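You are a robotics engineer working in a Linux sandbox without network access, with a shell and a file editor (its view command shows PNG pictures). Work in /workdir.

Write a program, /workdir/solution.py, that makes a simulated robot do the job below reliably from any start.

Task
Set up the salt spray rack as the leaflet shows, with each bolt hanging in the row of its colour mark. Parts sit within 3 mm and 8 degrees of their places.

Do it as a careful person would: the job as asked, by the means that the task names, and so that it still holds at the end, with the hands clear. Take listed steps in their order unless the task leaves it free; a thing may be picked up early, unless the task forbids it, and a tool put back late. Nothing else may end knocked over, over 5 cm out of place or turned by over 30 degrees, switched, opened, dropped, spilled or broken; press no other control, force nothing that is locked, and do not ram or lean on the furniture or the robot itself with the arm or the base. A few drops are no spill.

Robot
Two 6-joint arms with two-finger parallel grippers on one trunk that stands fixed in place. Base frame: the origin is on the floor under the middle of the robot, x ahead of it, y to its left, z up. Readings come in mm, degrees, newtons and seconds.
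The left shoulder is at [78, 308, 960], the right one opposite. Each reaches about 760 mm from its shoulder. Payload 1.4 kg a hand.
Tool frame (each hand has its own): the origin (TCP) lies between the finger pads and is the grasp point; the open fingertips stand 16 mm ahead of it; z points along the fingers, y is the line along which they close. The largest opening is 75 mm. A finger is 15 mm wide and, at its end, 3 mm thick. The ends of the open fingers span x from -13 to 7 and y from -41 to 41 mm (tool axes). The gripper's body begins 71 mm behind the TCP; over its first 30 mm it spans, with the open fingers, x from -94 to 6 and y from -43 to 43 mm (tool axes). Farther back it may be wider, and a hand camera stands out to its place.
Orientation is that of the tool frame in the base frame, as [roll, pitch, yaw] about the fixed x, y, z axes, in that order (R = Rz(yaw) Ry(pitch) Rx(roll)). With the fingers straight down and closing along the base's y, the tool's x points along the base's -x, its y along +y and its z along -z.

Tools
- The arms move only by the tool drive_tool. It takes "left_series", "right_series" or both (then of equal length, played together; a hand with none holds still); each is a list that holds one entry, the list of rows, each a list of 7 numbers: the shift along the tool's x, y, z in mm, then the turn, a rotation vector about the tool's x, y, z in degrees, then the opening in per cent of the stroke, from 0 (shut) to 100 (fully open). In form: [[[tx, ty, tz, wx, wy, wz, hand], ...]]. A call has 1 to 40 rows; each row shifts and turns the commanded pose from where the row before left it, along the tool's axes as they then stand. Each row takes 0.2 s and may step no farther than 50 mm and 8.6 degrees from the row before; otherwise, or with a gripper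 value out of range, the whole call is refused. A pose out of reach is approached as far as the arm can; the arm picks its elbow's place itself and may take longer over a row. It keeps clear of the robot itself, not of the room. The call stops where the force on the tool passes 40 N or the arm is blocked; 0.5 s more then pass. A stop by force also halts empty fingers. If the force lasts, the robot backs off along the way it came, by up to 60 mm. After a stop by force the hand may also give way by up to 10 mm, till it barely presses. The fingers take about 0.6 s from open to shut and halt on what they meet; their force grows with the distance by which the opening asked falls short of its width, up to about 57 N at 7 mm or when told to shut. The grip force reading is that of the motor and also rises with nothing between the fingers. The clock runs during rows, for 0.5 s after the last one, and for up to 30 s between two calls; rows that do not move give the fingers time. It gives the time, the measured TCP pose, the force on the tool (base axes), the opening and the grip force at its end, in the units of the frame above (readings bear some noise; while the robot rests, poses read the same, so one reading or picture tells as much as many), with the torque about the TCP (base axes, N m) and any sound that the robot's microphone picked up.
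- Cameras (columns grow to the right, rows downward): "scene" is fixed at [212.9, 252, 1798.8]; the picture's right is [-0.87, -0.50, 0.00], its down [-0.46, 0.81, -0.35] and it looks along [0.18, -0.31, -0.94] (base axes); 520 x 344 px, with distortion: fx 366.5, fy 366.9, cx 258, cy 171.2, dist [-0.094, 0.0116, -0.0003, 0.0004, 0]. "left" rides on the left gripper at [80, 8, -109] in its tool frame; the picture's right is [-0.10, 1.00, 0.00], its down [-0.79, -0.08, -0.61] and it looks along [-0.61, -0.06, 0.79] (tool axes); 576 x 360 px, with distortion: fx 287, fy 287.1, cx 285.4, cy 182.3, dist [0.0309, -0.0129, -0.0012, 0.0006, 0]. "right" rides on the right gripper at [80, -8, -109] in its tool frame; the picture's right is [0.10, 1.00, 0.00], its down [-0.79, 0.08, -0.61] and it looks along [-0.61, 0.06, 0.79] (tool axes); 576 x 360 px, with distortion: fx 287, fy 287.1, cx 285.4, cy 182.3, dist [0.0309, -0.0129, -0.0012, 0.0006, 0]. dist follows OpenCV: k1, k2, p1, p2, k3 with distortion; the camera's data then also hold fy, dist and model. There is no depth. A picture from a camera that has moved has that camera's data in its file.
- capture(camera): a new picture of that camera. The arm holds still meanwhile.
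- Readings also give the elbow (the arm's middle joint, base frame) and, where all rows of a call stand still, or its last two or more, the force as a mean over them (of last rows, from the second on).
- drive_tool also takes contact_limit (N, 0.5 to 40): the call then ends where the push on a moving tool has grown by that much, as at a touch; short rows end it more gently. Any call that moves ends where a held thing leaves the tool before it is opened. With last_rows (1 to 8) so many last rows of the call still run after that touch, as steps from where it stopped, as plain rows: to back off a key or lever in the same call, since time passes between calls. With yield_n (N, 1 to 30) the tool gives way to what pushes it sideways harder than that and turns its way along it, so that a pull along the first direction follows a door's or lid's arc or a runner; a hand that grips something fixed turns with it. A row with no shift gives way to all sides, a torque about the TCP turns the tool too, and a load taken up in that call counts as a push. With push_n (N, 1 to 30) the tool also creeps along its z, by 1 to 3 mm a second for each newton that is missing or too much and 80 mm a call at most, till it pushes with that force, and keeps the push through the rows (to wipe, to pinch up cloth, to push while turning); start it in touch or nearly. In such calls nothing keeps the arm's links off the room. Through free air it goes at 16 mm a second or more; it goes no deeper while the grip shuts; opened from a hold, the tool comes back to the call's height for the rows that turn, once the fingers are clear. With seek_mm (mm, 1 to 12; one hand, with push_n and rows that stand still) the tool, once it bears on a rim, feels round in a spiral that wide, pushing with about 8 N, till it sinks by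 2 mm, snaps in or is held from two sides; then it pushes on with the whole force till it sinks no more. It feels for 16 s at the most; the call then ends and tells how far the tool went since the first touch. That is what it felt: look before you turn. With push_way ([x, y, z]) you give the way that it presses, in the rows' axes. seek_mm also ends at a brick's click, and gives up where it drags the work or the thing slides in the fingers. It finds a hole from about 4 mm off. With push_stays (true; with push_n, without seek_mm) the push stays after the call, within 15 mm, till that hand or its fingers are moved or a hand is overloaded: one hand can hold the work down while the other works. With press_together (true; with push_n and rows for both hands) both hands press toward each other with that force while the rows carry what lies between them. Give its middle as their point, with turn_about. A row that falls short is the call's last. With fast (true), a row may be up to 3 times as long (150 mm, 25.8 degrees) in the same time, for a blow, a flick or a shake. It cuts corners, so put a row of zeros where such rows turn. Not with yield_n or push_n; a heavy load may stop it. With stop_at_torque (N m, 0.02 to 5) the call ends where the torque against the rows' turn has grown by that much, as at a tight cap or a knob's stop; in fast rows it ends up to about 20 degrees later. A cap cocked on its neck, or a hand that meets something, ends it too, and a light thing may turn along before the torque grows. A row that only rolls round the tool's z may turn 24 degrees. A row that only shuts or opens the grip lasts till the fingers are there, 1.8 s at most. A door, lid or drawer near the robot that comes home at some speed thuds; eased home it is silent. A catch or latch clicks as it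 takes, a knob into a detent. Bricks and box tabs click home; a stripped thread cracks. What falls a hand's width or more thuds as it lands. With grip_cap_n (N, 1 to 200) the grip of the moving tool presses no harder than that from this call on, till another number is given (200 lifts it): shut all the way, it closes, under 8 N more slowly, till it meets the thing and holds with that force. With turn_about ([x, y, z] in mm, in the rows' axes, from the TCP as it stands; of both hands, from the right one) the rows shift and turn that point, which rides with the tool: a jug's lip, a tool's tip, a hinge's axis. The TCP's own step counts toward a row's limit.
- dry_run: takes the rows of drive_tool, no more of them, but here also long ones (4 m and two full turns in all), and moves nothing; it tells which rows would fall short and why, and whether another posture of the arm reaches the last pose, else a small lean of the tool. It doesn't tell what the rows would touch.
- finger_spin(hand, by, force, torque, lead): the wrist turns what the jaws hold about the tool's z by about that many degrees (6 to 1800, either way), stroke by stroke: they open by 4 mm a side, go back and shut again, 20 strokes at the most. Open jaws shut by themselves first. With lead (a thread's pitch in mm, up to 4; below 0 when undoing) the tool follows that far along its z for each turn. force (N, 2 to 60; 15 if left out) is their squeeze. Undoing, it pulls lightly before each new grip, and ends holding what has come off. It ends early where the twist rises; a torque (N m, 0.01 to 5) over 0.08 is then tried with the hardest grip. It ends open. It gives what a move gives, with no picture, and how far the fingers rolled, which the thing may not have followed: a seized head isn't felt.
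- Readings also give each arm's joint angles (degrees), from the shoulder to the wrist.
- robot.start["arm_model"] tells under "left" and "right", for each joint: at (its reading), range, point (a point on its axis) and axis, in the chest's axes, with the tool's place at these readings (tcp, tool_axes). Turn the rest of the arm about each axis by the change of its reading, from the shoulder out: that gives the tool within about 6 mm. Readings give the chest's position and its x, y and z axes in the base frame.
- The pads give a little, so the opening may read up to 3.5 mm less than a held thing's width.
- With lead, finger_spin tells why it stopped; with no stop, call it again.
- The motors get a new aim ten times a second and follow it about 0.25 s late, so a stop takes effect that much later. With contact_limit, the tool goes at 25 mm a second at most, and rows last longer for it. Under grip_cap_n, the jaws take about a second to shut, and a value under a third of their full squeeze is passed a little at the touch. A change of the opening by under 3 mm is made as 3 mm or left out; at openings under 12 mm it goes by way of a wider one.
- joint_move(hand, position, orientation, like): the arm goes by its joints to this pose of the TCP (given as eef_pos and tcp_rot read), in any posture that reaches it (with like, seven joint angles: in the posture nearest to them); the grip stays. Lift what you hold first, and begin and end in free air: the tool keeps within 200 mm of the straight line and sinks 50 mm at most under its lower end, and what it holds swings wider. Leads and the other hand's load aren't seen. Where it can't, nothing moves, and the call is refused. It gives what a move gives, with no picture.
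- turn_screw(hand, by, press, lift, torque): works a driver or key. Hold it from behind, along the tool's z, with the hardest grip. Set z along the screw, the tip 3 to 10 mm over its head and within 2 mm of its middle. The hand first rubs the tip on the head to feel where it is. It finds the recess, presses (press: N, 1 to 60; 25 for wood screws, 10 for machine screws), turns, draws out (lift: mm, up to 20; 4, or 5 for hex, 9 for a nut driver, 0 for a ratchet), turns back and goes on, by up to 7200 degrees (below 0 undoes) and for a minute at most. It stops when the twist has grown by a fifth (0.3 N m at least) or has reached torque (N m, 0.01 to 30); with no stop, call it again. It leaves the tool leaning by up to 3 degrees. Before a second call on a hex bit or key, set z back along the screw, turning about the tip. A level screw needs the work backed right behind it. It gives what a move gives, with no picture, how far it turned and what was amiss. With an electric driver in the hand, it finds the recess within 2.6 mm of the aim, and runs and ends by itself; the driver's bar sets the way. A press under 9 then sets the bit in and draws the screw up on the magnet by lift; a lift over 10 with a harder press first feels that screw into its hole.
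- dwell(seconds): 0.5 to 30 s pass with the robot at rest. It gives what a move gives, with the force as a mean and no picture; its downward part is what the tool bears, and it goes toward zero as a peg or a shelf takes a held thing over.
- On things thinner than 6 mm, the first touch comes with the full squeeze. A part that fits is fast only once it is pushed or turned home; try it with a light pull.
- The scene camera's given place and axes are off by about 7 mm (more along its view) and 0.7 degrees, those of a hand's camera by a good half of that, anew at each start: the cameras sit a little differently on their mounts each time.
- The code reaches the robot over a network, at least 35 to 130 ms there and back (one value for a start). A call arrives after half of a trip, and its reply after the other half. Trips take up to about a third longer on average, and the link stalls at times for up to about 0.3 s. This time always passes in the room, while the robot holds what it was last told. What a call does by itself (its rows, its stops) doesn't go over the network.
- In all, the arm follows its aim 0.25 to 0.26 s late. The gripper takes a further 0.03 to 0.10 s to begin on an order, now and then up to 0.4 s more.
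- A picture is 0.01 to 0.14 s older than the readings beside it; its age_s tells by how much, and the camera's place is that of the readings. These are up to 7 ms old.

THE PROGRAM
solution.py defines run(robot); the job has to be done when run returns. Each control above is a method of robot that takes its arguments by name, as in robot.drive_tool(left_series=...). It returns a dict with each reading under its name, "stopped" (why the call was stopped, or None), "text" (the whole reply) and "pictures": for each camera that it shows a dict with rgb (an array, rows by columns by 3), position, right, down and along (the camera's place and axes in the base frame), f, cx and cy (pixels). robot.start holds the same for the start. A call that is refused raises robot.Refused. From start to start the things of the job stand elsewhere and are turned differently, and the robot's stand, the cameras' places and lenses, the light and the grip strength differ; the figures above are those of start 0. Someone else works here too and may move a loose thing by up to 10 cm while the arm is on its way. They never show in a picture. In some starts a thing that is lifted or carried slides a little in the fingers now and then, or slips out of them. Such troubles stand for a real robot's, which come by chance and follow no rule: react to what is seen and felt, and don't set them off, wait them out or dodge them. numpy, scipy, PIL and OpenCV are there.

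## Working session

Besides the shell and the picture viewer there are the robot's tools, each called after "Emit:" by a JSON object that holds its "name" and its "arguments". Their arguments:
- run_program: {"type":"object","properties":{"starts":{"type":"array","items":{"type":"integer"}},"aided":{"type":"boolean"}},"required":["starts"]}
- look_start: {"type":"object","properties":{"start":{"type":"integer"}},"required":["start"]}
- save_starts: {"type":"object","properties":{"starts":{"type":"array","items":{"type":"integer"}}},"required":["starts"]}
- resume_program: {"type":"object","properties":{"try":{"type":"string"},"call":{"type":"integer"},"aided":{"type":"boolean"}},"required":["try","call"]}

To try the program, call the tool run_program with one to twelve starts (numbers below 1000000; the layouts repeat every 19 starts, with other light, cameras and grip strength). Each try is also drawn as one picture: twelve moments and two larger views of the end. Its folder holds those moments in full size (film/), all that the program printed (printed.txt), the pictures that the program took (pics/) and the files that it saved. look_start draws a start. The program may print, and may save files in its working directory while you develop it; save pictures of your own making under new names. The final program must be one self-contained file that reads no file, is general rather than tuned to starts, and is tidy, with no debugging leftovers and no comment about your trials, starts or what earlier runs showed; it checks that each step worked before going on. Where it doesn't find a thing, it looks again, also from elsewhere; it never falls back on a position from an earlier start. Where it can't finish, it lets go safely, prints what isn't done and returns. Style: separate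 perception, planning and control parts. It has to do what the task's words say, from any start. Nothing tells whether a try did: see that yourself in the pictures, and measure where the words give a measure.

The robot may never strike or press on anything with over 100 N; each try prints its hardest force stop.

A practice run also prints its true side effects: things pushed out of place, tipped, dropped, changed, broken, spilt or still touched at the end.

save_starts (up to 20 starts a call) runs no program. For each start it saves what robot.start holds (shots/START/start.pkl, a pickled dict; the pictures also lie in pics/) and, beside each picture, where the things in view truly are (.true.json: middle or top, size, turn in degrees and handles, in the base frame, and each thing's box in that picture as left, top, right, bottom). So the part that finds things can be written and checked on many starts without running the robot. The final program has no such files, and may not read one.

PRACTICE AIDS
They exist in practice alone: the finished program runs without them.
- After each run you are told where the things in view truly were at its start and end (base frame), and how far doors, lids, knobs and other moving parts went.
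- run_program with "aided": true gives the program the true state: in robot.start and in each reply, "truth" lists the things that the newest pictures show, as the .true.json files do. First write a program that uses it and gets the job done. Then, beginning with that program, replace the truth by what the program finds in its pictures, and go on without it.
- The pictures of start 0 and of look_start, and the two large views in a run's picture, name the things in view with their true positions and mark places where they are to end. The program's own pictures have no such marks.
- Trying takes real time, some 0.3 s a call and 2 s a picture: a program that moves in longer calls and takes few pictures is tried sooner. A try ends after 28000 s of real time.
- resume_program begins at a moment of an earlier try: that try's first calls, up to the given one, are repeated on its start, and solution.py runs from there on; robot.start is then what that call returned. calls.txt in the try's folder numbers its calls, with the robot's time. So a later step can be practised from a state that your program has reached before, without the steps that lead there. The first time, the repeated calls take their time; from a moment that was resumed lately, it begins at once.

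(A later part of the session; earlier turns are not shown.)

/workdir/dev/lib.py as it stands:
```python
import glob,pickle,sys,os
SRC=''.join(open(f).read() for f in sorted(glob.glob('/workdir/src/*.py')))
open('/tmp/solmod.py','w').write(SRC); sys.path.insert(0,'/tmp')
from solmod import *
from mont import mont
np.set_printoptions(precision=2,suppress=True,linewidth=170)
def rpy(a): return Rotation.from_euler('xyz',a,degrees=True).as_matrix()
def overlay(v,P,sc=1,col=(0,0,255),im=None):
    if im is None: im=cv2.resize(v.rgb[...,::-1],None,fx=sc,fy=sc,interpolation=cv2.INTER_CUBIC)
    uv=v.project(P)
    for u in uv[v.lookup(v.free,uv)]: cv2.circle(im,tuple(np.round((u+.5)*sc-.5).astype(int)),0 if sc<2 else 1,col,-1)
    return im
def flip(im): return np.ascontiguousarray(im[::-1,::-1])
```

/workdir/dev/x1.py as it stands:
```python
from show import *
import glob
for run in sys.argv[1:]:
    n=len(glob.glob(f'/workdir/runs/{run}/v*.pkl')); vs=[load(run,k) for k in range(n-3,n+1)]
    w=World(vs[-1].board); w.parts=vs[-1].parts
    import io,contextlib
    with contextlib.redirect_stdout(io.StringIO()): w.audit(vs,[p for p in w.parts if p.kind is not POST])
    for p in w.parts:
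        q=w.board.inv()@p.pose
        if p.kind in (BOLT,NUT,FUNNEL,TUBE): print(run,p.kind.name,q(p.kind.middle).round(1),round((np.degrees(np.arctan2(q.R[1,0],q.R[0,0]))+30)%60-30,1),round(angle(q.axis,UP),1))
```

Emit:
{"name": "run_program", "arguments": {"starts": [130,121,133,134,135,136,137,138]}}

```text
start 130: the program ran to its end; ended at 1791 s after 948 calls; force stops 0; side effects: none; picture: runs/022_start130/film.png
truly, at the start (base frame, mm): plated sample nut middle [371.0, -352.0, 754.0], turned 17.0 degrees; plated sample nut middle [390.0, -85.0, 759.0], turned -147.0 degrees; rack post middle [430.0, 365.0, 792.0], turned -90.0 degrees; rack post middle [430.0, 313.0, 792.0], turned -90.0 degrees; rack post middle [430.0, 261.0, 792.0], turned -90.0 degrees; rack post middle [430.0, 209.0, 792.0], turned -90.0 degrees; rack deck middle [560.0, 290.0, 775.0], turned -90.0 degrees; zinc sample bolt middle [677.0, -152.0, 770.0], turned 108.0 degrees; zinc sample bolt middle [359.0, -245.0, 770.0], turned -166.0 degrees; yellow sample bolt middle [668.0, -85.0, 770.0], turned -122.0 degrees; yellow sample bolt middle [621.0, -344.0, 782.0], turned -155.0 degrees; black sample bolt middle [619.0, -244.0, 782.0], turned 100.0 degrees; black sample bolt middle [409.0, -152.0, 782.0], turned 2.0 degrees; fog collector tube middle [697.0, -292.0, 756.0], turned -91.0 degrees; fog collector funnel middle [469.0, -424.0, 764.0], turned 166.0 degrees; salt spray rack base middle [510.0, 15.0, 770.0], turned -90.0 degrees
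truly, at the end (base frame, mm): plated sample nut middle [475.0, -101.0, 775.0], turned 151.0 degrees; plated sample nut middle [475.0, -58.0, 775.0], turned 90.0 degrees; rack post middle [555.0, 137.0, 796.0], turned -120.0 degrees; rack post middle [467.0, 138.0, 796.0], turned -104.0 degrees; rack post middle [467.0, -13.0, 796.0], turned -120.0 degrees; rack post middle [555.0, -12.0, 796.0], turned -107.0 degrees; rack deck middle [512.0, 62.0, 839.0], turned -90.0 degrees; zinc sample bolt middle [478.0, 108.0, 812.0], turned 150.0 degrees; zinc sample bolt middle [545.0, 107.0, 812.0], turned -151.0 degrees; yellow sample bolt middle [477.0, 62.0, 812.0], turned -90.0 degrees; yellow sample bolt middle [545.0, 61.0, 812.0], turned -149.0 degrees; black sample bolt middle [545.0, 16.0, 812.0], turned 151.0 degrees; black sample bolt middle [477.0, 17.0, 812.0], turned 30.0 degrees; fog collector tube middle [539.0, -82.0, 799.0], turned -106.0 degrees; fog collector funnel middle [434.0, -489.0, 764.0], turned 172.0 degrees
the funnel: the funnel does not go into its place
the funnel: the funnel does not go into its place
the funnel: the funnel does not go into its place
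the funnel: the funnel does not go into its place
the funnel does not show where it was set down
the funnel: the funnel does not go into its place
the funnel: the funnel does not go into its place
the funnel: the funnel does not go into its place
Giving up: too many tries for the funnel
Not done: the funnel
The rack is not finished.

start 121: the program ran to its end; ended at 1011 s after 556 calls; force stops 0; side effects: none; picture: runs/022_start121/film.png
truly, at the start (base frame, mm): plated sample nut middle [308.0, -172.0, 759.0], turned -109.0 degrees; plated sample nut middle [489.0, -124.0, 759.0], turned 59.0 degrees; rack post middle [280.0, 365.0, 792.0], turned -90.0 degrees; rack post middle [280.0, 313.0, 792.0], turned -90.0 degrees; rack post middle [280.0, 261.0, 792.0], turned -90.0 degrees; rack post middle [280.0, 209.0, 792.0], turned -90.0 degrees; rack deck middle [410.0, 290.0, 775.0], turned -90.0 degrees; zinc sample bolt middle [369.0, -343.0, 782.0], turned -16.0 degrees; zinc sample bolt middle [548.0, -241.0, 750.0], turned 40.0 degrees; yellow sample bolt middle [189.0, -163.0, 770.0], turned 135.0 degrees; yellow sample bolt middle [240.0, -423.0, 770.0], turned -123.0 degrees; black sample bolt middle [337.0, -240.0, 782.0], turned -87.0 degrees; black sample bolt middle [338.0, -417.0, 770.0], turned 128.0 degrees; fog collector tube middle [513.0, -321.0, 782.0], turned 42.0 degrees; fog collector funnel middle [203.0, -312.0, 764.0], turned -15.0 degrees; salt spray rack base middle [360.0, 15.0, 770.0], turned -90.0 degrees
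truly, at the end (base frame, mm): plated sample nut middle [325.0, -59.0, 775.0], turned -89.0 degrees; plated sample nut middle [325.0, -104.0, 775.0], turned 29.0 degrees; rack post middle [405.0, -12.0, 796.0], turned -150.0 degrees; rack post middle [317.0, -13.0, 796.0], turned -120.0 degrees; rack post middle [317.0, 138.0, 796.0], turned -104.0 degrees; rack deck middle [361.0, 63.0, 839.0], turned -90.0 degrees; zinc sample bolt middle [395.0, 108.0, 812.0], turned 34.0 degrees; zinc sample bolt middle [327.0, 107.0, 812.0], turned 89.0 degrees; yellow sample bolt middle [327.0, 63.0, 812.0], turned 91.0 degrees; yellow sample bolt middle [395.0, 63.0, 812.0], turned -32.0 degrees; black sample bolt middle [328.0, 17.0, 812.0], turned -31.0 degrees; black sample bolt middle [395.0, 18.0, 812.0], turned -150.0 degrees; fog collector tube middle [388.0, -83.0, 799.0], turned -30.0 degrees; fog collector funnel middle [388.0, -83.0, 854.0], turned -73.0 degrees; orange cloth middle [479.0, -482.0, 761.0], its own corners [[546.0, -455.0, 757.0], [526.0, -567.0, 762.0], [533.0, -511.0, 792.0], [442.0, -396.0, 741.0]], 22% lying open
a zinc bolt: a move was stopped: stopped in row 4 (right hand): the held thing left the tool; the commanded pose is now the measured one
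a yellow bolt: the bolt is not where it was
a black bolt: the bolt does not go into its place
the collector tube: a move was stopped: stopped in row 5 (right hand): the held thing left the tool; the commanded pose is now the measured one
The rack is set up.

start 133: the program ran to its end; ended at 579 s after 350 calls; force stops 0; side effects: none; picture: runs/022_start133/film.png
truly, at the start (base frame, mm): plated sample nut middle [679.0, -213.0, 747.0], turned 103.0 degrees; plated sample nut middle [578.0, -465.0, 759.0], turned -10.0 degrees; rack post middle [430.0, 265.0, 792.0], turned -90.0 degrees; rack post middle [430.0, 213.0, 792.0], turned -90.0 degrees; rack post middle [430.0, 161.0, 792.0], turned -90.0 degrees; rack post middle [430.0, 109.0, 792.0], turned -90.0 degrees; rack deck middle [560.0, 190.0, 775.0], turned -90.0 degrees; zinc sample bolt middle [633.0, -351.0, 782.0], turned 69.0 degrees; zinc sample bolt middle [477.0, -347.0, 782.0], turned 123.0 degrees; yellow sample bolt middle [365.0, -192.0, 770.0], turned -142.0 degrees; yellow sample bolt middle [458.0, -270.0, 782.0], turned -101.0 degrees; black sample bolt middle [655.0, -453.0, 770.0], turned -39.0 degrees; black sample bolt middle [363.0, -467.0, 770.0], turned -67.0 degrees; fog collector tube middle [318.0, -358.0, 756.0], turned -94.0 degrees; fog collector funnel middle [471.0, -503.0, 764.0], turned 76.0 degrees
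truly, at the end (base frame, mm): plated sample nut middle [475.0, -204.0, 775.0], turned 149.0 degrees; plated sample nut middle [475.0, -159.0, 775.0], turned -30.0 degrees; rack post middle [466.0, 37.0, 796.0], turned -119.0 degrees; rack post middle [554.0, 37.0, 796.0], turned -105.0 degrees; rack post middle [466.0, -113.0, 796.0], turned -120.0 degrees; rack post middle [554.0, -113.0, 796.0], turned -105.0 degrees; rack deck middle [510.0, -38.0, 839.0], turned -90.0 degrees; zinc sample bolt middle [543.0, 7.0, 812.0], turned 151.0 degrees; zinc sample bolt middle [475.0, 7.0, 812.0], turned -148.0 degrees; yellow sample bolt middle [476.0, -38.0, 812.0], turned -149.0 degrees; yellow sample bolt middle [544.0, -38.0, 812.0], turned -91.0 degrees; black sample bolt middle [476.0, -83.0, 812.0], turned 31.0 degrees; black sample bolt middle [543.0, -84.0, 812.0], turned 32.0 degrees; fog collector tube middle [539.0, -183.0, 799.0], turned 173.0 degrees; fog collector funnel middle [539.0, -183.0, 854.0], turned 118.0 degrees
the funnel: the funnel is not where it was
The rack is set up.

start 134: the program ran to its end; ended at 561 s after 328 calls; force stops 0; side effects: none; picture: runs/022_start134/film.png
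truly, at the start (base frame, mm): plated sample nut middle [515.0, -461.0, 759.0], turned -25.0 degrees; plated sample nut middle [356.0, -188.0, 747.0], turned -143.0 degrees; rack post middle [430.0, 265.0, 792.0], turned -90.0 degrees; rack post middle [430.0, 213.0, 792.0], turned -90.0 degrees; rack post middle [430.0, 161.0, 792.0], turned -90.0 degrees; rack post middle [430.0, 109.0, 792.0], turned -90.0 degrees; rack deck middle [560.0, 190.0, 775.0], turned -90.0 degrees; zinc sample bolt middle [353.0, -305.0, 770.0], turned -13.0 degrees; zinc sample bolt middle [679.0, -228.0, 770.0], turned 15.0 degrees; yellow sample bolt middle [467.0, -496.0, 770.0], turned 75.0 degrees; yellow sample bolt middle [694.0, -325.0, 770.0], turned -178.0 degrees; black sample bolt middle [481.0, -289.0, 782.0], turned -117.0 degrees; black sample bolt middle [412.0, -206.0, 782.0], turned 42.0 degrees; fog collector tube middle [353.0, -240.0, 782.0], turned 8.0 degrees; fog collector funnel middle [390.0, -477.0, 776.0], turned 125.0 degrees
truly, at the end (base frame, mm): plated sample nut middle [475.0, -159.0, 775.0], turned -90.0 degrees; plated sample nut middle [475.0, -204.0, 775.0], turned 30.0 degrees; rack post middle [555.0, 37.0, 796.0], turned -120.0 degrees; rack post middle [467.0, -113.0, 796.0], turned -120.0 degrees; rack post middle [467.0, 37.0, 796.0], turned -105.0 degrees; rack post middle [555.0, -113.0, 796.0], turned -120.0 degrees; rack deck middle [511.0, -38.0, 839.0], turned -90.0 degrees; zinc sample bolt middle [545.0, 7.0, 812.0], turned -30.0 degrees; zinc sample bolt middle [478.0, 6.0, 812.0], turned 90.0 degrees; yellow sample bolt middle [545.0, -38.0, 812.0], turned 90.0 degrees; yellow sample bolt middle [477.0, -39.0, 812.0],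 turned -89.0 degrees; black sample bolt middle [477.0, -84.0, 812.0], turned -30.0 degrees; black sample bolt middle [545.0, -83.0, 812.0], turned 31.0 degrees; fog collector tube middle [538.0, -183.0, 799.0], turned 8.0 degrees; fog collector funnel middle [538.0, -182.0, 854.0], turned 170.0 degrees
The rack is set up.

start 135: the program ran to its end; ended at 582 s after 339 calls; force stops 0; side effects: none; picture: runs/022_start135/film.png
truly, at the start (base frame, mm): plated sample nut middle [558.0, -280.0, 747.0], turned -137.0 degrees; plated sample nut middle [392.0, -583.0, 747.0], turned -32.0 degrees; rack post middle [330.0, 215.0, 792.0], turned -90.0 degrees; rack post middle [330.0, 163.0, 792.0], turned -90.0 degrees; rack post middle [330.0, 111.0, 792.0], turned -90.0 degrees; rack post middle [330.0, 59.0, 792.0], turned -90.0 degrees; rack deck middle [460.0, 140.0, 775.0], turned -90.0 degrees; zinc sample bolt middle [259.0, -491.0, 770.0], turned 132.0 degrees; zinc sample bolt middle [338.0, -322.0, 782.0], turned -155.0 degrees; yellow sample bolt middle [254.0, -327.0, 770.0], turned 61.0 degrees; yellow sample bolt middle [536.0, -464.0, 782.0], turned 66.0 degrees; black sample bolt middle [550.0, -354.0, 770.0], turned -18.0 degrees; black sample bolt middle [250.0, -389.0, 770.0], turned -64.0 degrees; fog collector tube middle [284.0, -237.0, 794.0], turned 170.0 degrees; fog collector funnel middle [335.0, -495.0, 778.0], turned -90.0 degrees; salt spray rack work board middle [410.0, -135.0, 761.0], turned -90.0 degrees
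truly, at the end (base frame, mm): plated sample nut middle [375.0, -254.0, 775.0], turned -150.0 degrees; plated sample nut middle [375.0, -209.0, 775.0], turned -31.0 degrees; rack post middle [366.0, -13.0, 796.0], turned -121.0 degrees; rack post middle [454.0, -13.0, 796.0], turned -104.0 degrees; rack post middle [366.0, -163.0, 796.0], turned -134.0 degrees; rack post middle [454.0, -163.0, 796.0], turned -120.0 degrees; rack deck middle [410.0, -88.0, 839.0], turned -90.0 degrees; zinc sample bolt middle [376.0, -43.0, 812.0], turned -149.0 degrees; zinc sample bolt middle [444.0, -43.0, 812.0], turned -89.0 degrees; yellow sample bolt middle [376.0, -87.0, 812.0], turned 88.0 degrees; yellow sample bolt middle [444.0, -88.0, 812.0], turned 90.0 degrees; black sample bolt middle [376.0, -133.0, 812.0], turned -29.0 degrees; black sample bolt middle [444.0, -132.0, 812.0], turned -31.0 degrees; fog collector tube middle [438.0, -233.0, 799.0], turned 156.0 degrees; fog collector funnel middle [438.0, -233.0, 854.0], turned -45.0 degrees; orange cloth middle [529.0, -632.0, 761.0], its own corners [[596.0, -605.0, 757.0], [576.0, -717.0, 762.0], [583.0, -661.0, 792.0], [492.0, -546.0, 741.0]], 22% lying open
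The rack is set up.

start 136: the program ran to its end; ended at 926 s after 495 calls; force stops 0; side effects: none; picture: runs/022_start136/film.png
truly, at the start (base frame, mm): plated sample nut middle [310.0, -444.0, 752.0], turned -88.0 degrees; plated sample nut middle [608.0, -412.0, 752.0], turned -83.0 degrees; rack post middle [380.0, 265.0, 792.0], turned -90.0 degrees; rack post middle [380.0, 213.0, 792.0], turned -90.0 degrees; rack post middle [380.0, 161.0, 792.0], turned -90.0 degrees; rack post middle [380.0, 109.0, 792.0], turned -90.0 degrees; rack deck middle [510.0, 190.0, 775.0], turned -90.0 degrees; zinc sample bolt middle [495.0, -453.0, 782.0], turned 8.0 degrees; zinc sample bolt middle [371.0, -194.0, 782.0], turned 92.0 degrees; yellow sample bolt middle [445.0, -392.0, 782.0], turned -168.0 degrees; yellow sample bolt middle [277.0, -479.0, 750.0], turned 86.0 degrees; black sample bolt middle [314.0, -261.0, 750.0], turned 163.0 degrees; black sample bolt middle [625.0, -467.0, 770.0], turned -25.0 degrees; fog collector tube middle [431.0, -316.0, 794.0], turned 38.0 degrees; fog collector funnel middle [604.0, -273.0, 764.0], turned 133.0 degrees; salt spray rack base middle [460.0, -85.0, 770.0], turned -90.0 degrees
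truly, at the end (base frame, mm): plated sample nut middle [425.0, -159.0, 775.0], turned -150.0 degrees; plated sample nut middle [424.0, -203.0, 775.0], turned -150.0 degrees; rack post middle [416.0, 37.0, 796.0], turned -121.0 degrees; rack post middle [504.0, 37.0, 796.0], turned -106.0 degrees; rack post middle [416.0, -113.0, 796.0], turned -105.0 degrees; rack post middle [504.0, -113.0, 796.0], turned -120.0 degrees; rack deck middle [460.0, -38.0, 839.0], turned -90.0 degrees; zinc sample bolt middle [426.0, 7.0, 812.0], turned -93.0 degrees; zinc sample bolt middle [494.0, 7.0, 812.0], turned 88.0 degrees; yellow sample bolt middle [494.0, -38.0, 812.0], turned -149.0 degrees; yellow sample bolt middle [426.0, -38.0, 812.0], turned 149.0 degrees; black sample bolt middle [427.0, -83.0, 812.0], turned -149.0 degrees; black sample bolt middle [495.0, -83.0, 812.0], turned 30.0 degrees; fog collector tube middle [488.0, -183.0, 799.0], turned 53.0 degrees; fog collector funnel middle [489.0, -183.0, 854.0], turned 150.0 degrees; orange cloth middle [579.0, -582.0, 761.0], its own corners [[646.0, -555.0, 757.0], [626.0, -667.0, 762.0], [633.0, -611.0, 792.0], [542.0, -496.0, 741.0]], 22% lying open
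a nut: the hand does not fit where the nut is to go
a nut: the hand does not fit where the nut is to go
a zinc bolt: the hand does not fit where the bolt is to go
a yellow bolt: the hand does not fit where the bolt is to go
The rack is set up.

start 137: the program ran to its end; ended at 566 s after 324 calls; force stops 0; side effects: none; picture: runs/022_start137/film.png
truly, at the start (base frame, mm): plated sample nut middle [409.0, -514.0, 747.0], turned -89.0 degrees; plated sample nut middle [346.0, -444.0, 759.0], turned -164.0 degrees; rack post middle [380.0, 265.0, 792.0], turned -90.0 degrees; rack post middle [380.0, 213.0, 792.0], turned -90.0 degrees; rack post middle [380.0, 161.0, 792.0], turned -90.0 degrees; rack post middle [380.0, 109.0, 792.0], turned -90.0 degrees; rack deck middle [510.0, 190.0, 775.0], turned -90.0 degrees; zinc sample bolt middle [526.0, -255.0, 782.0], turned 95.0 degrees; zinc sample bolt middle [621.0, -378.0, 770.0], turned 27.0 degrees; yellow sample bolt middle [531.0, -478.0, 760.0], turned -3.0 degrees; yellow sample bolt middle [605.0, -435.0, 770.0], turned -12.0 degrees; black sample bolt middle [290.0, -391.0, 770.0], turned 153.0 degrees; black sample bolt middle [343.0, -220.0, 782.0], turned 45.0 degrees; fog collector tube middle [295.0, -236.0, 782.0], turned 91.0 degrees; fog collector funnel middle [607.0, -248.0, 764.0], turned -127.0 degrees; salt spray rack base middle [460.0, -85.0, 770.0], turned -90.0 degrees
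truly, at the end (base frame, mm): plated sample nut middle [425.0, -160.0, 775.0], turned -30.0 degrees; plated sample nut middle [425.0, -204.0, 775.0], turned -150.0 degrees; rack post middle [416.0, -113.0, 796.0], turned -135.0 degrees; rack post middle [504.0, 37.0, 796.0], turned -106.0 degrees; rack post middle [416.0, 36.0, 796.0], turned -105.0 degrees; rack post middle [504.0, -113.0, 796.0], turned -120.0 degrees; rack deck middle [460.0, -39.0, 839.0], turned -90.0 degrees; zinc sample bolt middle [494.0, 6.0, 812.0], turned 150.0 degrees; zinc sample bolt middle [426.0, 6.0, 812.0], turned 90.0 degrees; yellow sample bolt middle [427.0, -39.0, 812.0], turned 150.0 degrees; yellow sample bolt middle [494.0, -38.0, 812.0], turned 31.0 degrees; black sample bolt middle [426.0, -83.0, 812.0], turned 151.0 degrees; black sample bolt middle [494.0, -84.0, 812.0], turned 30.0 degrees; fog collector tube middle [488.0, -183.0, 799.0], turned 91.0 degrees; fog collector funnel middle [489.0, -184.0, 854.0], turned -113.0 degrees; orange cloth middle [580.0, -582.0, 760.0], its own corners [[646.0, -556.0, 756.0], [626.0, -667.0, 762.0], [633.0, -611.0, 792.0], [542.0, -503.0, 741.0]], 21% lying open
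The rack is set up.

start 138: the program ran to its end; ended at 508 s after 306 calls; force stops 0; side effects: none; picture: runs/022_start138/film.png
truly, at the start (base frame, mm): plated sample nut middle [436.0, -368.0, 747.0], turned -96.0 degrees; plated sample nut middle [573.0, -39.0, 759.0], turned -156.0 degrees; rack post middle [380.0, 415.0, 792.0], turned -90.0 degrees; rack post middle [380.0, 363.0, 792.0], turned -90.0 degrees; rack post middle [380.0, 311.0, 792.0], turned -90.0 degrees; rack post middle [380.0, 259.0, 792.0], turned -90.0 degrees; rack deck middle [510.0, 340.0, 775.0], turned -90.0 degrees; zinc sample bolt middle [291.0, -253.0, 770.0], turned 93.0 degrees; zinc sample bolt middle [292.0, -127.0, 770.0], turned 170.0 degrees; yellow sample bolt middle [354.0, -66.0, 782.0], turned -46.0 degrees; yellow sample bolt middle [538.0, -110.0, 782.0], turned -68.0 degrees; black sample bolt middle [600.0, -221.0, 770.0], turned -155.0 degrees; black sample bolt middle [554.0, -301.0, 782.0], turned -88.0 degrees; fog collector tube middle [347.0, -205.0, 794.0], turned -4.0 degrees; fog collector funnel middle [294.0, -322.0, 764.0], turned 158.0 degrees; salt spray rack base middle [460.0, 65.0, 770.0], turned -90.0 degrees
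truly, at the end (base frame, mm): plated sample nut middle [425.0, -10.0, 775.0], turned -150.0 degrees; plated sample nut middle [425.0, -54.0, 775.0], turned 150.0 degrees; rack post middle [504.0, 187.0, 796.0], turned -119.0 degrees; rack post middle [416.0, 186.0, 796.0], turned -120.0 degrees; rack post middle [504.0, 37.0, 796.0], turned -120.0 degrees; rack post middle [416.0, 37.0, 796.0], turned -121.0 degrees; rack deck middle [460.0, 112.0, 839.0], turned -90.0 degrees; zinc sample bolt middle [426.0, 157.0, 812.0], turned 149.0 degrees; zinc sample bolt middle [493.0, 157.0, 812.0], turned -149.0 degrees; yellow sample bolt middle [493.0, 112.0, 812.0], turned 29.0 degrees; yellow sample bolt middle [425.0, 113.0, 812.0], turned -30.0 degrees; black sample bolt middle [426.0, 67.0, 812.0], turned -89.0 degrees; black sample bolt middle [493.0, 66.0, 812.0], turned -32.0 degrees; fog collector tube middle [488.0, -34.0, 799.0], turned 11.0 degrees; fog collector funnel middle [488.0, -34.0, 854.0], turned 128.0 degrees; orange cloth middle [579.0, -432.0, 761.0], its own corners [[646.0, -405.0, 757.0], [626.0, -517.0, 762.0], [633.0, -461.0, 792.0], [542.0, -346.0, 741.0]], 22% lying open
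The rack is set up.
```

```bash
cd /workdir; grep -n "tube" runs/022_start130/log.txt | cut -c1-200 | head -30; awk '/STEP the collector tube/{f=1} /STEP the funnel.*try 2/{f=0} f' runs/022_start130/log.txt | cut -c1-200 | head -70; awk '/STEP a nut/{f=1} /STEP a post/{f=0} f' runs/022_start130/log.txt | cut -c1-200; grep "refit nut" runs/022_start130/log.txt | tail -4; cd dev; python3 x1.py 022_start130
```

```text
23:    refit tube 0.11 540 [-2.87 -1.02  0.29  0.28  0.67  3.38]
26:  examine [ 716. -304.] False tube 1.17 47 (array([ 692.22, -307.22,  756.14]), array([-1.  ,  0.01, -0.01]))
27:  examine [ 628. -448.] False tube 0.42 4 (array([ 657.89, -477.11,  759.5 ]), array([-0.72,  0.69, -0.04]))
39:  examine [ 564. -468.] False tube 0.41 1 (array([ 542.59, -477.7 ,  788.06]), array([0.31, 0.28, 0.91]))
59:  found tube None [ 692.22 -307.22  756.1 ] [-1.    0.01  0.  ]
67:    refit tube 0.56 358 [ 0.04  0.08  0.03 -0.   -0.51 -0.18]
464:STEP the collector tube (28.0, -98.0, 757.0) try 1
468:    refit tube 0.71 63 [ 0.24 -0.06 -0.14  0.    0.33  0.13]
541:    refit tube 0.53 76 [-0.07  0.29 -0.14 -0.17 -0.21 -0.  ]
668:    refit tube 0.61 257 [ 1.3   0.21  0.46  0.2   0.01 -0.  ]
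793:    refit tube 0.58 355 [ 0.59  0.01  0.02  0.08 -0.31 -0.02]
915:    refit tube 0.59 355 [-0.84 -0.2   0.11 -0.07 -0.05 -0.02]
1039:    refit tube 0.56 270 [ 0.74  0.44 -0.18  0.05  0.1  -0.01]
1174:    refit tube 0.58 358 [-0.38 -0.08  0.05  0.25 -0.31 -0.02]
1344:    refit tube 0.59 308 [ 0.11  0.07 -0.12 -0.05  0.23 -0.03]
STEP the collector tube (28.0, -98.0, 757.0) try 1
  hop 26.7 take 14.9 direct 26.7 arm -1 width 32 at 72.0 tilt 36 skew 0 goal
    look 96 r t 583.3 0.63 113 [-0.64  0.1   0.33 -0.11  0.04  0.05]
    arrive [-0.28  0.14  0.77 -0.47 -0.26 -0.04]
    refit tube 0.71 63 [ 0.24 -0.06 -0.14  0.    0.33  0.13]
    at grip [3.41 0.23 0.08] [-0.09 -0.3   0.22]
    at grip [-3.94 -1.32 -0.68] [ 0.02  0.   -0.01]
    at grip [-2.43 -1.25  0.86] [-0.26  0.48 -0.21]
    gripped 31.3 19.4
    look 97 r t 594.2 0.51 86 [-0.03 -1.2  -0.75 -0.08 -0.04 -0.11]
    inspect  0.66 0.64 21 27 4.7 [-0.03 -2.87  0.77  1.03  0.55  1.55] [-6.99 -2.47  7.21  0.27  2.02  1.78]
    reach [-0.39 -1.13 -2.76 -0.09  0.12 -0.07]
    look 98 r t 596.0 0.42 92 [-0.64 -0.74 -1.41 -0.11  0.09 -0.06]
    inspect  0.44 0.5 47 44 1.3 [ 0.08 -0.18 -0.02  0.02 -0.05  0.05] [ 4.45 -0.84 -4.6  -0.06  0.14  0.4 ]
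    look 99 r t 605.5 0.5 471 [-1.76  1.03 -0.24 -0.13  0.08  0.15]
    inspect  0.38 0.52 50 52 1.4 [ 0.01  0.12 -0.   -0.04 -0.03 -0.06] [-3.85  1.19  3.62 -0.02 -0.27 -0.63]
    refit base 0.64 108 [ 0.21  0.81  0.1  -0.03  0.01  0.04]
    hover 0.0 [-5.33 -1.87 16.26 -0.23  0.9   0.02]
    lower 3 [ 1.85  3.65 15.57  1.52 -0.97  0.25] [-5.0, -0.5, 4.1]
    lower -1 [ 5.61  4.17 15.72  1.83 -1.52  0.27] [-13.9, 1.0, 5.1]
    look 100 r t 610.5 0.49 511 [-0.1  -0.34  0.16 -0.1  -0.16 -0.08]
    inspect  0.45 0.53 51 51 0.6 [-1.42  0.94 -2.12 -0.18 -1.92 -0.2 ] [-3.37  1.16 -0.5  -0.02 -2.4  -0.61]
      seen 0 [ 6.68  1.13 13.91 -0.19 -1.94  0.07]
    lower 3 [-1.37  3.19 13.93  1.36  0.08  0.22] [-7.0, 0.9, 3.6]
    lower -1 [ 1.15  3.87 14.03  2.11 -0.65  0.18] [0.0, 0.0, 4.2]
    look 101 r t 615.6 0.52 495 [-0.12 -0.01 -0.19 -0.09 -0.05 -0.04]
    inspect  0.55 0.53 53 54 3.7 [-0.41  0.25 -0.68 -0.1  -1.17 -0.11] [-2.73 -2.73 -4.33  0.27 -4.19  2.  ]
      seen 1 [ 1.36  2.94 11.88  0.85 -0.85  0.09]
    lower 3 [-1.19 -1.25 12.38  0.83 -0.19  0.18] [-7.4, 1.4, 3.4]
    lower -1 [ 3.34  0.51 12.06  1.33 -1.08 -0.07] [-2.9, -1.0, 4.4]
    look 102 r t 620.6 0.52 524 [ 0.03 -0.41 -0.29 -0.1  -0.04 -0.05]
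    inspect SLID 0.33 0.55 53 49 1.3 [-0.11  0.08 -0.17 -0.02 -0.14 -0.04] [-2.45  1.    0.05 -0.19 -1.55 -0.65]
      seen 2 [ 4.53 -1.27  9.67 -0.32 -1.78 -0.  ]
    lower 3 [-3.44 -0.12  9.55  0.74  0.67 -0.05] [-1.8, -0.4, 3.5]
    lower -1.0 [-2.04  2.01  9.82  1.2   0.11  0.03] [-0.2, -0.5, 3.5]
    look 103 r t 626.2 0.54 499 [-0.13 -0.22 -0.11 -0.08  0.03 -0.02]
    inspect  0.5 0.5 44 44 0.5 [-0.01  0.06 -0.03 -0.02 -0.03 -0.03] [-0.69  0.03 -0.23 -0.   -0.56 -0.03]
      seen 3 [-2.14  1.64  9.7   1.09  0.1   0.01]
    lower 3 [-3.33 -2.02 10.    0.01  0.32 -0.09] [-4.2, -0.1, 3.1]
    lower -1.0 [-2.34 -0.54  9.64  0.38  0.44 -0.03] [-13.0, 1.2, 4.8]
    look 104 r t 631.3 0.53 504 [-0.94  0.48 -0.07 -0.04  0.07  0.1 ]
    inspect  0.48 0.5 44 44 0.3 [-0.03  0.1  -0.05 -0.03 -0.04 -0.05] [-0.64  0.43  0.17 -0.13 -0.34 -0.26]
      seen 4 [-3.3  -0.19  9.57  0.29  0.45  0.07]
    lower 3 [-1.04 -1.12  9.89 -0.14  0.36  0.21] [-5.9, 0.4, 4.9]
    lower -1.0 [ 2.11 -0.79 10.29  0.5  -0.2  -0.12] [-2.2, 0.8, 3.3]
    look 105 r t 636.4 0.54 505 [-0.25  0.   -0.41 -0.07 -0.03  0.03]
    inspect  0.5 0.54 44 54 0.6 [-0.03  0.09 -0.05 -0.03 -0.04 -0.05] [-0.74  0.02 -0.41 -0.   -0.69 -0.01]
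      seen 5 [ 2.   -0.95  9.87  0.39 -0.29 -0.09]
    lower 3 [-1.11 -1.84 10.02 -0.17  0.31 -0.2 ] [-1.2, -0.1, 2.3]
    lower -1.0 [ 1.53  0.16  9.68  0.1   0.08 -0.23] [-7.6, 1.1, 3.5]
    look 106 r t 641.8 0.53 505 [ 0.29 -0.64  0.11 -0.02 -0.06 -0.08]
    inspect SLID 0.46 0.5 44 53 3.4 [-0.02  0.1  -0.05 -0.03 -0.05 -0.05] [-1.8  -2.01 -4.58  0.17 -3.17  1.39]
      seen 6 [-0.13 -5.36 10.52 -3.08  1.32 -0.9 ]
    lower 3 [-5.21  2.05 10.77  1.37  0.33  0.73] [-3.8, 0.0, 3.8]
    lower -1.0 [-1.29  3.55 10.21  1.92  0.09  0.53] [-7.3, 0.8, 3.9]
    look 107 r t 648.2 0.53 512 [-0.62 -0.38 -0.01 -0.04  0.1   0.02]
    inspect  0.49 0.52 45 45 1.4 [ 0.01  0.07 -0.01 -0.02 -0.02 -0.04] [ 0.39  1.37  1.7  -0.37  0.92 -0.84]
      seen 7 [-2.    3.09 10.2   1.86  0.15  0.55]
    lower 3 [ 3.63 -1.07 10.57 -0.28 -0.15  0.04] [-6.2, -0.2, 2.9]
    lower -1.0 [ 4.56  2.21 10.55  1.11 -1.39  0.24] [2.9, -0.7, 2.6]
    look 108 r t 653.5 0.54 540 [ 0.62 -0.57  0.3  -0.05 -0.15 -0.06]
    inspect SLID 0.48 0.6 50 55 1.7 [-0.04  0.19 -0.1  -0.04 -0.09 -0.1 ] [ 0.24  1.92  1.76 -0.15  0.77 -1.33]
      seen 8 [ 7.34  3.28 10.42  1.82 -2.79  0.69]
    lower 3 [-6.86 -1.23 10.34 -0.29  0.92 -0.04] [-2.3, -0.8, 4.0]
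    lower -1.0 [-4.1   0.16 10.21  0.2   0.28 -0.26] [2.0, -0.1, 4.3]
    look 109 r t 659.6 0.53 509 [ 0.42 -1.16 -0.4  -0.12  0.   -0.12]
    inspect  0.52 0.52 45 45 0.3 [-0.02  0.07 -0.04 -0.02 -0.03 -0.04] [-0.43  0.19 -0.15 -0.02 -0.32 -0.15]
      seen 9 [-3.59 -1.23  9.8   0.05  0.24 -0.38]
    lower 3 [-1.06 -3.72 10.18 -0.31  0.15  0.05] [-1.5, 0.4, 3.1]
    lower -1.0 [-0.15 -3.01 10.06 -0.28  0.51 -0.03] [-4.5, 1.4, 4.6]
STEP a nut (-35.0, -74.0, 768.0) try 1
    look 13 r t 91.1 0.62 621 [-7.36  1.1  -7.61  0.79  1.1   0.05]
    look 14 r t 93.9 0.7 296 [ 8.26 -3.03  9.   -0.27 -1.74  0.12]
    look 15 r t 96.3 0.64 507 [-0.13 -0.17 -0.22 -0.14  0.09 -0.14]
    look 16 r t 99.5 0.7 178 [-0.2   1.04 -2.1  -0.1   0.05  0.04]
    look 17 r t 101.7 0.63 270 [-0.98  2.78 -1.53 -0.02  0.17  0.07]
    refit tube 0.56 358 [ 0.04  0.08  0.03 -0.   -0.51 -0.18]
    refit funnel 0.64 164 [ 0.41 -1.23  0.32  0.52  0.27 -0.02]
    refit bolt 0.61 285 [-0.77  0.21  0.07  0.03  1.11 -0.46]
    refit bolt 0.57 208 [-0.18  0.74  0.17  0.92 -0.39  1.81]
    refit nut 0.17 101 [ 3.72  0.29  1.   -0.62  0.34 -2.66]
    refit bolt 0.15 54 [ 0.07  0.62  0.83 -1.06 -0.2   0.76]
    refit bolt 0.14 82 [ 0.8  -0.41 -0.43 -1.13  0.8  -0.5 ]
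    refit bolt 0.13 124 [-0.89 -0.47 -0.26 -0.48 -1.14  4.88]
    refit bolt 0.09 273 [-0.68 -1.25 -1.2   1.48 -0.84 17.5 ]
    refit bolt 0.08 308 [ -0.03  -0.93  -1.22   1.    -1.48 -12.75]
    refit bolt 0.13 277 [-0.87 -0.79 -0.76 -0.3  -0.41 24.16]
    refit bolt 0.17 278 [ 0.47 -0.83  0.4   0.84  1.54 27.57]
    refit bolt 0.14 283 [ 1.62 -0.3  -0.08  0.54  1.2  11.41]
  examine [ 620. -360.] False bolt 1.4 63 (array([ 617.13, -359.38,  787.97]), array([0.02, 0.  , 1.  ]))
  examine [ 568. -416.] False nut 0.5 2 (array([ 587.52, -418.9 ,  748.24]), array([ 0.45, -0.33,  0.83]))
  examine [ 684. -472.] False nut 0.39 2 (array([ 681.52, -461.37,  751.04]), array([ 0.59, -0.22,  0.78]))
  examine [ 632. -456.] False nut 0.53 3 (array([ 630.56, -450.48,  751.64]), array([ 0.39, -0.92,  0.03]))
  examine [ 692. -312.] False None 0.0 0 None
  examine [ 452. -428.] False None 0.0 0 None
  examine [ 584. -548.] False None 0.0 0 None
  examine [ 564. -472.] False None 0.0 0 None
  examine [ 512. -152.] False None 0.0 0 None
  examine [ 588. -260.] False None 0.0 0 None
  examine [ 664. -100.] False None 0.0 0 None
  examine [ 668. -528.] False None 0.0 0 None
  examine [ 664. -172.] False None 0.0 0 None
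  examine [ 624. -576.] False None 0.0 0 None
  examine [588. 148.] False None 0.0 0 None
  examine [572.  84.] False None 0.0 0 None
  examine [ 568. -416.] True bolt 0.42 1 (array([ 593.48, -427.33,  761.87]), array([ 0.63,  0.33, -0.7 ]))
  examine [ 632. -456.] True nut 0.55 3 (array([ 629.85, -449.45,  752.84]), array([ 0.48, -0.86,  0.15]))
  examine [ 684. -472.] True bolt 0.44 1 (array([ 660.27, -465.5 ,  763.57]), array([-0.57,  0.69,  0.44]))
  found bolt yellow [ 617.13 -359.38  788.  ] [0. 0. 1.]
STEP a nut (-35.0, -74.0, 768.0) try 2
    look 18 r t 129.7 0.64 459 [-0.39 -0.81 -1.31 -0.13  0.14  0.09]
    look 19 r t 132.9 0.6 640 [-0.92 -1.17 -2.11 -0.18  0.53  0.  ]
    look 20 r t 137.5 0.59 1198 [-0.4   0.14  0.89 -0.11  0.15 -0.2 ]
    look 21 r t 140.4 0.65 664 [-0.05  0.6  -0.27  0.08  0.43 -0.18]
    look 22 r t 142.7 0.68 571 [ 0.48 -0.    0.02  0.13 -0.05 -0.11]
    refit nut 0.6 141 [ 0.3  -0.11 -0.01 -0.21 -0.31 -0.28]
    refit bolt 0.66 288 [-0.25  0.06  0.27  0.16  0.66  0.31]
    refit bolt 0.62 105 [ 0.17 -0.09 -0.27 -0.07 -0.31 -0.65]
    refit nut 0.23 101 [  4.02  -0.56   0.88  -0.19   0.83 -13.74]
    refit nut 0.2 215 [  3.8   -1.58   0.78  -0.77   0.36 -23.79]
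    refit bolt 0.0 56 [ 0.  0.  0.  0.  0. -0.]
    refit bolt 0.0 57 [-0.    0.    0.   -0.01  0.   -0.02]
    refit bolt 0.14 53 [ 0.07 -0.53 -0.15  0.14  0.16  7.24]
    refit bolt 0.0 59 [0. 0. 0. 0. 0. 0.]
    refit bolt 0.14 248 [ -0.73  -0.9   -0.3    0.08  -0.02 -41.24]
    refit bolt 0.11 248 [-0.13 -0.25  0.17  0.49 -0.41 -2.77]
    refit bolt 0.12 210 [ 0.48 -1.09  0.88  1.42 -0.21 -8.04]
    refit bolt 0.16 240 [-1.27 -1.31 -0.41  1.22 -0.36 22.17]
    refit bolt 0.2 203 [ 1.05  0.15 -0.1  -0.78  1.31 21.29]
    refit bolt 0.09 164 [ -1.97  -0.27  -0.71   0.33  -2.83 -16.64]
  examine [ 356. -260.] False bolt 1.25 53 (array([ 354.8 , -259.94,  776.28]), array([ 0.01, -0.01,  1.  ]))
  examine [ 364. -364.] False nut 1.15 32 (array([ 366.51, -366.99,  753.66]), array([-0.64, -0.06,  0.77]))
  examine [ 576. -416.] False nut 0.42 2 (array([ 591.87, -415.24,  750.61]), array([ 0.41, -0.04,  0.91]))
  examine [ 636. -444.] False nut 0.27 4 (array([ 646.41, -449.3 ,  757.35]), array([-0.59, -0.35,  0.73]))
  examine [ 716. -304.] False None 0.0 0 None
  examine [ 512. -460.] False nut 0.08 1 (array([ 518.68, -459.73,  753.29]), array([ 0.51, -0.35,  0.78]))
  examine [ 688. -476.] False nut 0.28 4 (array([ 669.16, -469.03,  749.57]), array([ 0.21, -0.36,  0.91]))
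  examine [380. -68.] False None 0.0 0 None
  examine [ 436. -136.] False None 0.0 0 None
  examine [ 412. -296.] False None 0.0 0 None
  examine [368. 132.] False None 0.0 0 None
  examine [ 576. -416.] True None 0.0 0 None
  examine [ 636. -444.] True None 0.0 0 None
  examine [ 688. -476.] True None 0.0 0 None
  found nut None [ 366.51 -366.99  753.66] [-0.64 -0.06  0.77]
  found bolt zinc [ 354.8  -259.94  776.  ] [ 0. -0.  1.]
STEP a nut (-35.0, -74.0, 768.0) try 3
  hop 7.2 take 0.4 direct 7.2 arm -1 width 24.0 at 7.0 tilt 0 skew 0 goal
  hop 9.0 take 1.7 direct 9.0 arm -1 width 24.0 at 7.0 tilt 26 skew 0 goal
    look 23 r t 161.9 0.61 379 [-0.29 -2.27 -0.08 -0.21 -0.   -0.1 ]
    arrive [ 1.17  2.8   1.37  0.5  -0.04 -0.58]
    refit nut 0.64 78 [-0.53  0.28  0.02 -0.1  -0.33  0.57]
    at grip [1.38 0.01 1.02] [ 0.18 -0.15  0.  ]
    gripped 23.1 44.5
    look 24 r t 167.8 0.56 231 [-0.7  -1.36  0.07  0.08  0.1   0.  ]
    inspect  0.47 0.49 43 43 0.5 [-0.8  -0.03 -0.06  0.03 -0.41  0.36] [-1.19  0.01 -0.18  0.04 -2.14  0.31]
    reach [-0.93 -1.38  0.1  -0.15  0.05 -0.02]
    look 25 r t 169.8 0.58 291 [ 0.99  0.08 -0.1   0.04 -0.23 -0.03]
    inspect  0.49 0.56 43 43 0.9 [-0.22  0.06 -0.13  0.02 -0.19  0.09] [-0.6   0.19  0.44 -0.01  2.98  0.29]
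    look 26 r t 177.8 0.62 413 [-0.61 -2.39 -0.3  -0.22  0.12 -0.13]
    inspect  0.53 0.55 43 43 0.4 [-0.01 -0.01 -0.   -0.01 -0.01  0.01] [-0.75  0.04  0.71 -0.1  -1.47  0.22]
    refit base 0.79 174 [ 0.02  0.24 -0.11 -0.01  0.01 -0.1 ]
    hover 0.0 [-0.25 -1.49 29.09 -0.52 -0.13  0.32]
    lower 12 [-0.03 -0.84 10.69 -0.21  0.51 -0.31] [0.5, -0.1, 1.3]
    lower -1.0 [-1.19 -1.34  0.45 -0.26  0.58 -0.05] [-1.1, -1.4, 3.6]
    look 27 r t 185.3 0.55 455 [-1.37  0.46 -0.36  0.03  0.04  0.14]
    refit nut 0.76 75 [-1.38 -0.09 -0.16  0.84  0.26  1.08]
    placed [1.38 1.39]
STEP a nut (-35.0, -119.0, 768.0) try 1
  hop 5.7 take 1.6 direct 5.7 arm -1 width 24.0 at 7.0 tilt 31 skew 0 goal
    look 28 r t 191.0 0.59 463 [-1.4   1.37  1.05 -0.11  0.01  0.12]
    arrive [ 2.35 -1.85 -0.79 -0.3  -0.47 -0.01]
    refit nut 0.6 73 [ 0.14 -0.46  0.05 -0.1   0.08 -0.42]
    at grip [ 0.58 -1.75 -0.5 ] [-0.2  -0.36  0.17]
    gripped 23.1 44.6
    look 29 r t 196.4 0.56 339 [-1.39  0.15  0.19 -0.08  0.11 -0.06]
    inspect  0.42 0.51 43 41 1.8 [-0.36 -0.03  0.15  0.42 -0.37  0.55] [-0.83  0.37 -1.31  0.09 -4.39 -0.21]
    reach [-1.86  0.74 -1.5   0.17  0.71 -0.03]
    look 30 r t 198.3 0.58 389 [-0.01 -0.05  0.67 -0.1  -0.04 -0.03]
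    inspect  0.54 0.62 42 42 0.6 [-0.35  0.07 -0.12  0.03 -0.36 -0.01] [-1.55  0.31  1.05  0.18 -1.11  0.28]
    look 31 r t 206.9 0.54 308 [-0.27 -1.33 -0.39 -0.07  0.11 -0.09]
    inspect  0.61 0.65 43 43 0.4 [-0.05 -0.02 -0.03 -0.01  0.02 -0.  ] [-1.03  0.02  1.25 -0.12  0.1  -0.23]
    refit base 0.77 208 [ 0.03  0.04 -0.1  -0.    0.    0.01]
    hover 0.9 [-1.43 -2.1  27.85 -0.37  0.61 -0.21]
    lower 12 [-0.87  2.09 12.33  0.01  0.13  0.22] [-1.4, -0.7, 1.1]
    lower -0.1 [-0.12  1.14  2.07 -0.08  0.07  0.17] [-1.0, 0.0, 2.9]
    look 32 r t 214.4 0.51 404 [ 0.68 -0.25 -0.21 -0.01 -0.11  0.02]
    refit nut 0.72 73 [-0.84  1.85  0.15 -1.23 -0.41  0.46]
    placed [2.2  1.38]
    refit nut 0.5 262 [ 0.35  0.03 -0.34  0.62 -0.06 -1.16]
    refit nut 0.57 344 [ 0.18  0.11  0.03  0.31  0.18 -0.69]
    refit nut 0.53 276 [ 0.25  0.11 -0.09  0.02 -0.24  0.29]
    refit nut 0.59 306 [ 0.09 -0.12 -0.12 -0.23 -0.08 -0.72]
022_start130 nut [-35.9 -73.5 774.3] 0.6 2.6
022_start130 nut [ -35.3 -116.9  774.8] -0.7 0.6
022_start130 bolt [ 33.7  90.2 817.6] 0.3 1.6
022_start130 bolt [-32.8  92.4 817.4] -0.4 2.8
022_start130 bolt [ 34.3  47.5 817.2] 3.7 1.8
022_start130 bolt [-33.2  47.6 817.1] 0.4 2.0
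022_start130 bolt [ 34.    1.1 817.6] -0.6 0.6
022_start130 bolt [-34.3   1.8 817.5] 0.5 0.7
022_start130 tube [ 29.1 -97.5 799.7] -0.1 0.6
022_start130 funnel [ -71.  -508.2  766.7] 0.0 0.9
```

View /workdir/runs/022_start130/film.png

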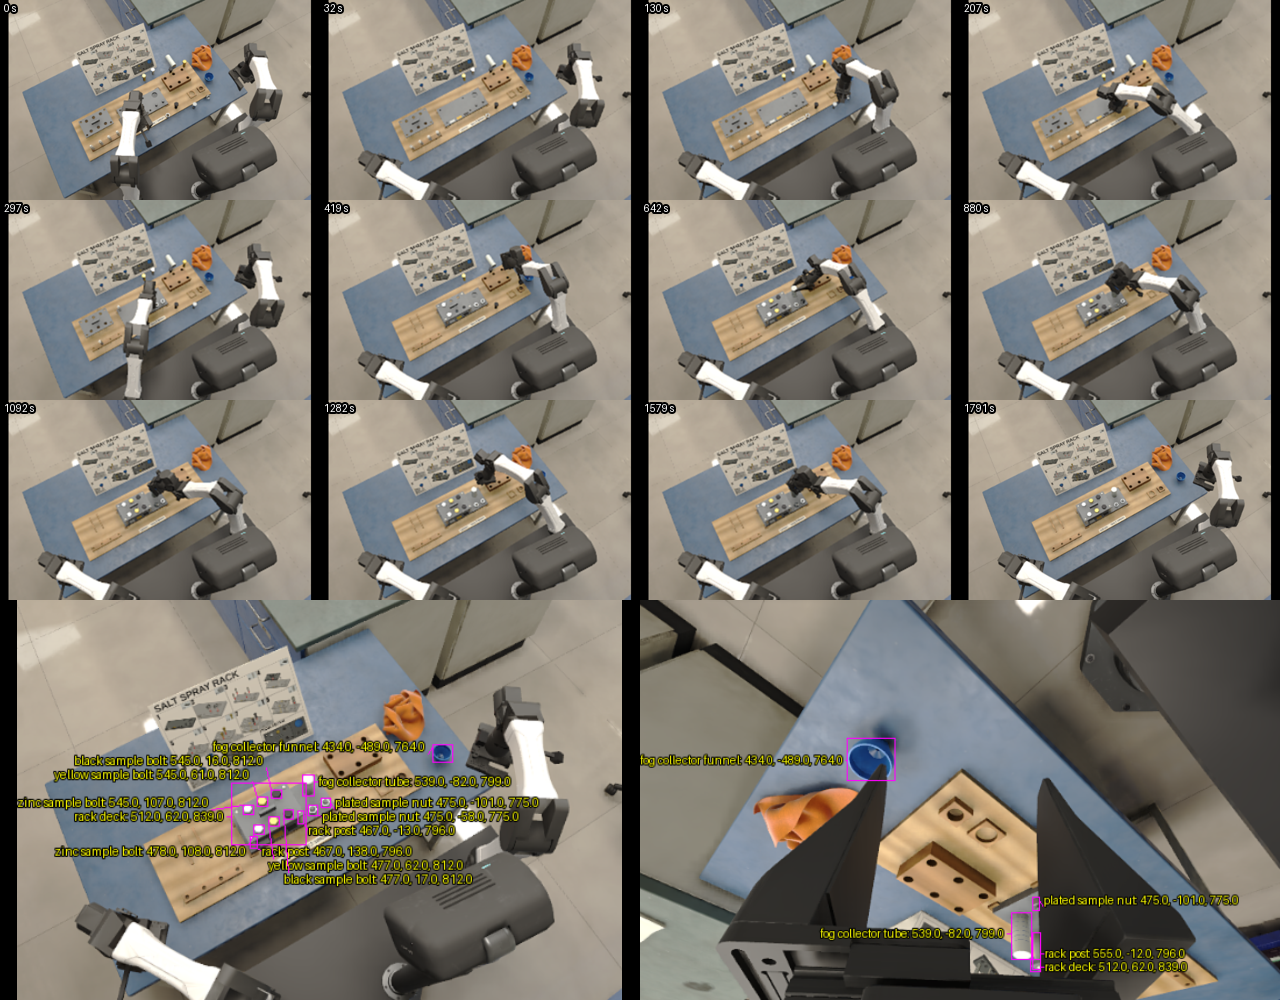

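```bash
cd /workdir/dev; sed -n 530,545p ../runs/022_start130/log.txt | cut -c1-150; python3 show.py 022_start130 96 97 98 99 100 104 110 112 113 -f
```

```text
    inspect  0.52 0.52 45 45 0.3 [-0.02  0.07 -0.04 -0.02 -0.03 -0.04] [-0.43  0.19 -0.15 -0.02 -0.32 -0.15]
      seen 9 [-3.59 -1.23  9.8   0.05  0.24 -0.38]
    lower 3 [-1.06 -3.72 10.18 -0.31  0.15  0.05] [-1.5, 0.4, 3.1]
    lower -1.0 [-0.15 -3.01 10.06 -0.28  0.51 -0.03] [-4.5, 1.4, 4.6]
    look 110 r t 665.9 0.53 503 [-1.    0.5  -0.21 -0.07  0.11  0.12]
    inspect  0.52 0.5 45 53 2.4 [-0.01  0.02 -0.02 -0.01 -0.01 -0.02] [-0.98 -1.54 -3.24  0.12 -2.02  1.05]
      seen 10 [-1.3  -2.64  9.84 -0.36  0.6   0.09]
    lower 3 [-0.91 -1.49 10.17 -0.38  0.77 -0.09] [-5.3, -0.6, 3.5]
    lower -1.0 [-1.18  1.05  4.19 -0.4   0.49 -0.13] [1.1, -0.4, 2.0]
    lower -5.0 [-0.36 -0.15  0.61 -0.54  0.04  0.07] [0.5, 0.2, -0.1]
    look 111 r t 675.7 0.52 552 [-0.75  0.1   0.54 -0.06  0.09  0.07]
    refit tube 0.53 76 [-0.07  0.29 -0.14 -0.17 -0.21 -0.  ]
    placed [0.5  0.27]
STEP the funnel (28.0, -98.0, 830.5) try 1
  hop 1.8 take 0.8 direct 1.8 arm -1 width 56 at 43.0 tilt 35 skew 0 goal
    look 112 r t 683.6 0.63 330 [ 0.99  1.8   0.02  0.23 -0.03 -0.01]
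```

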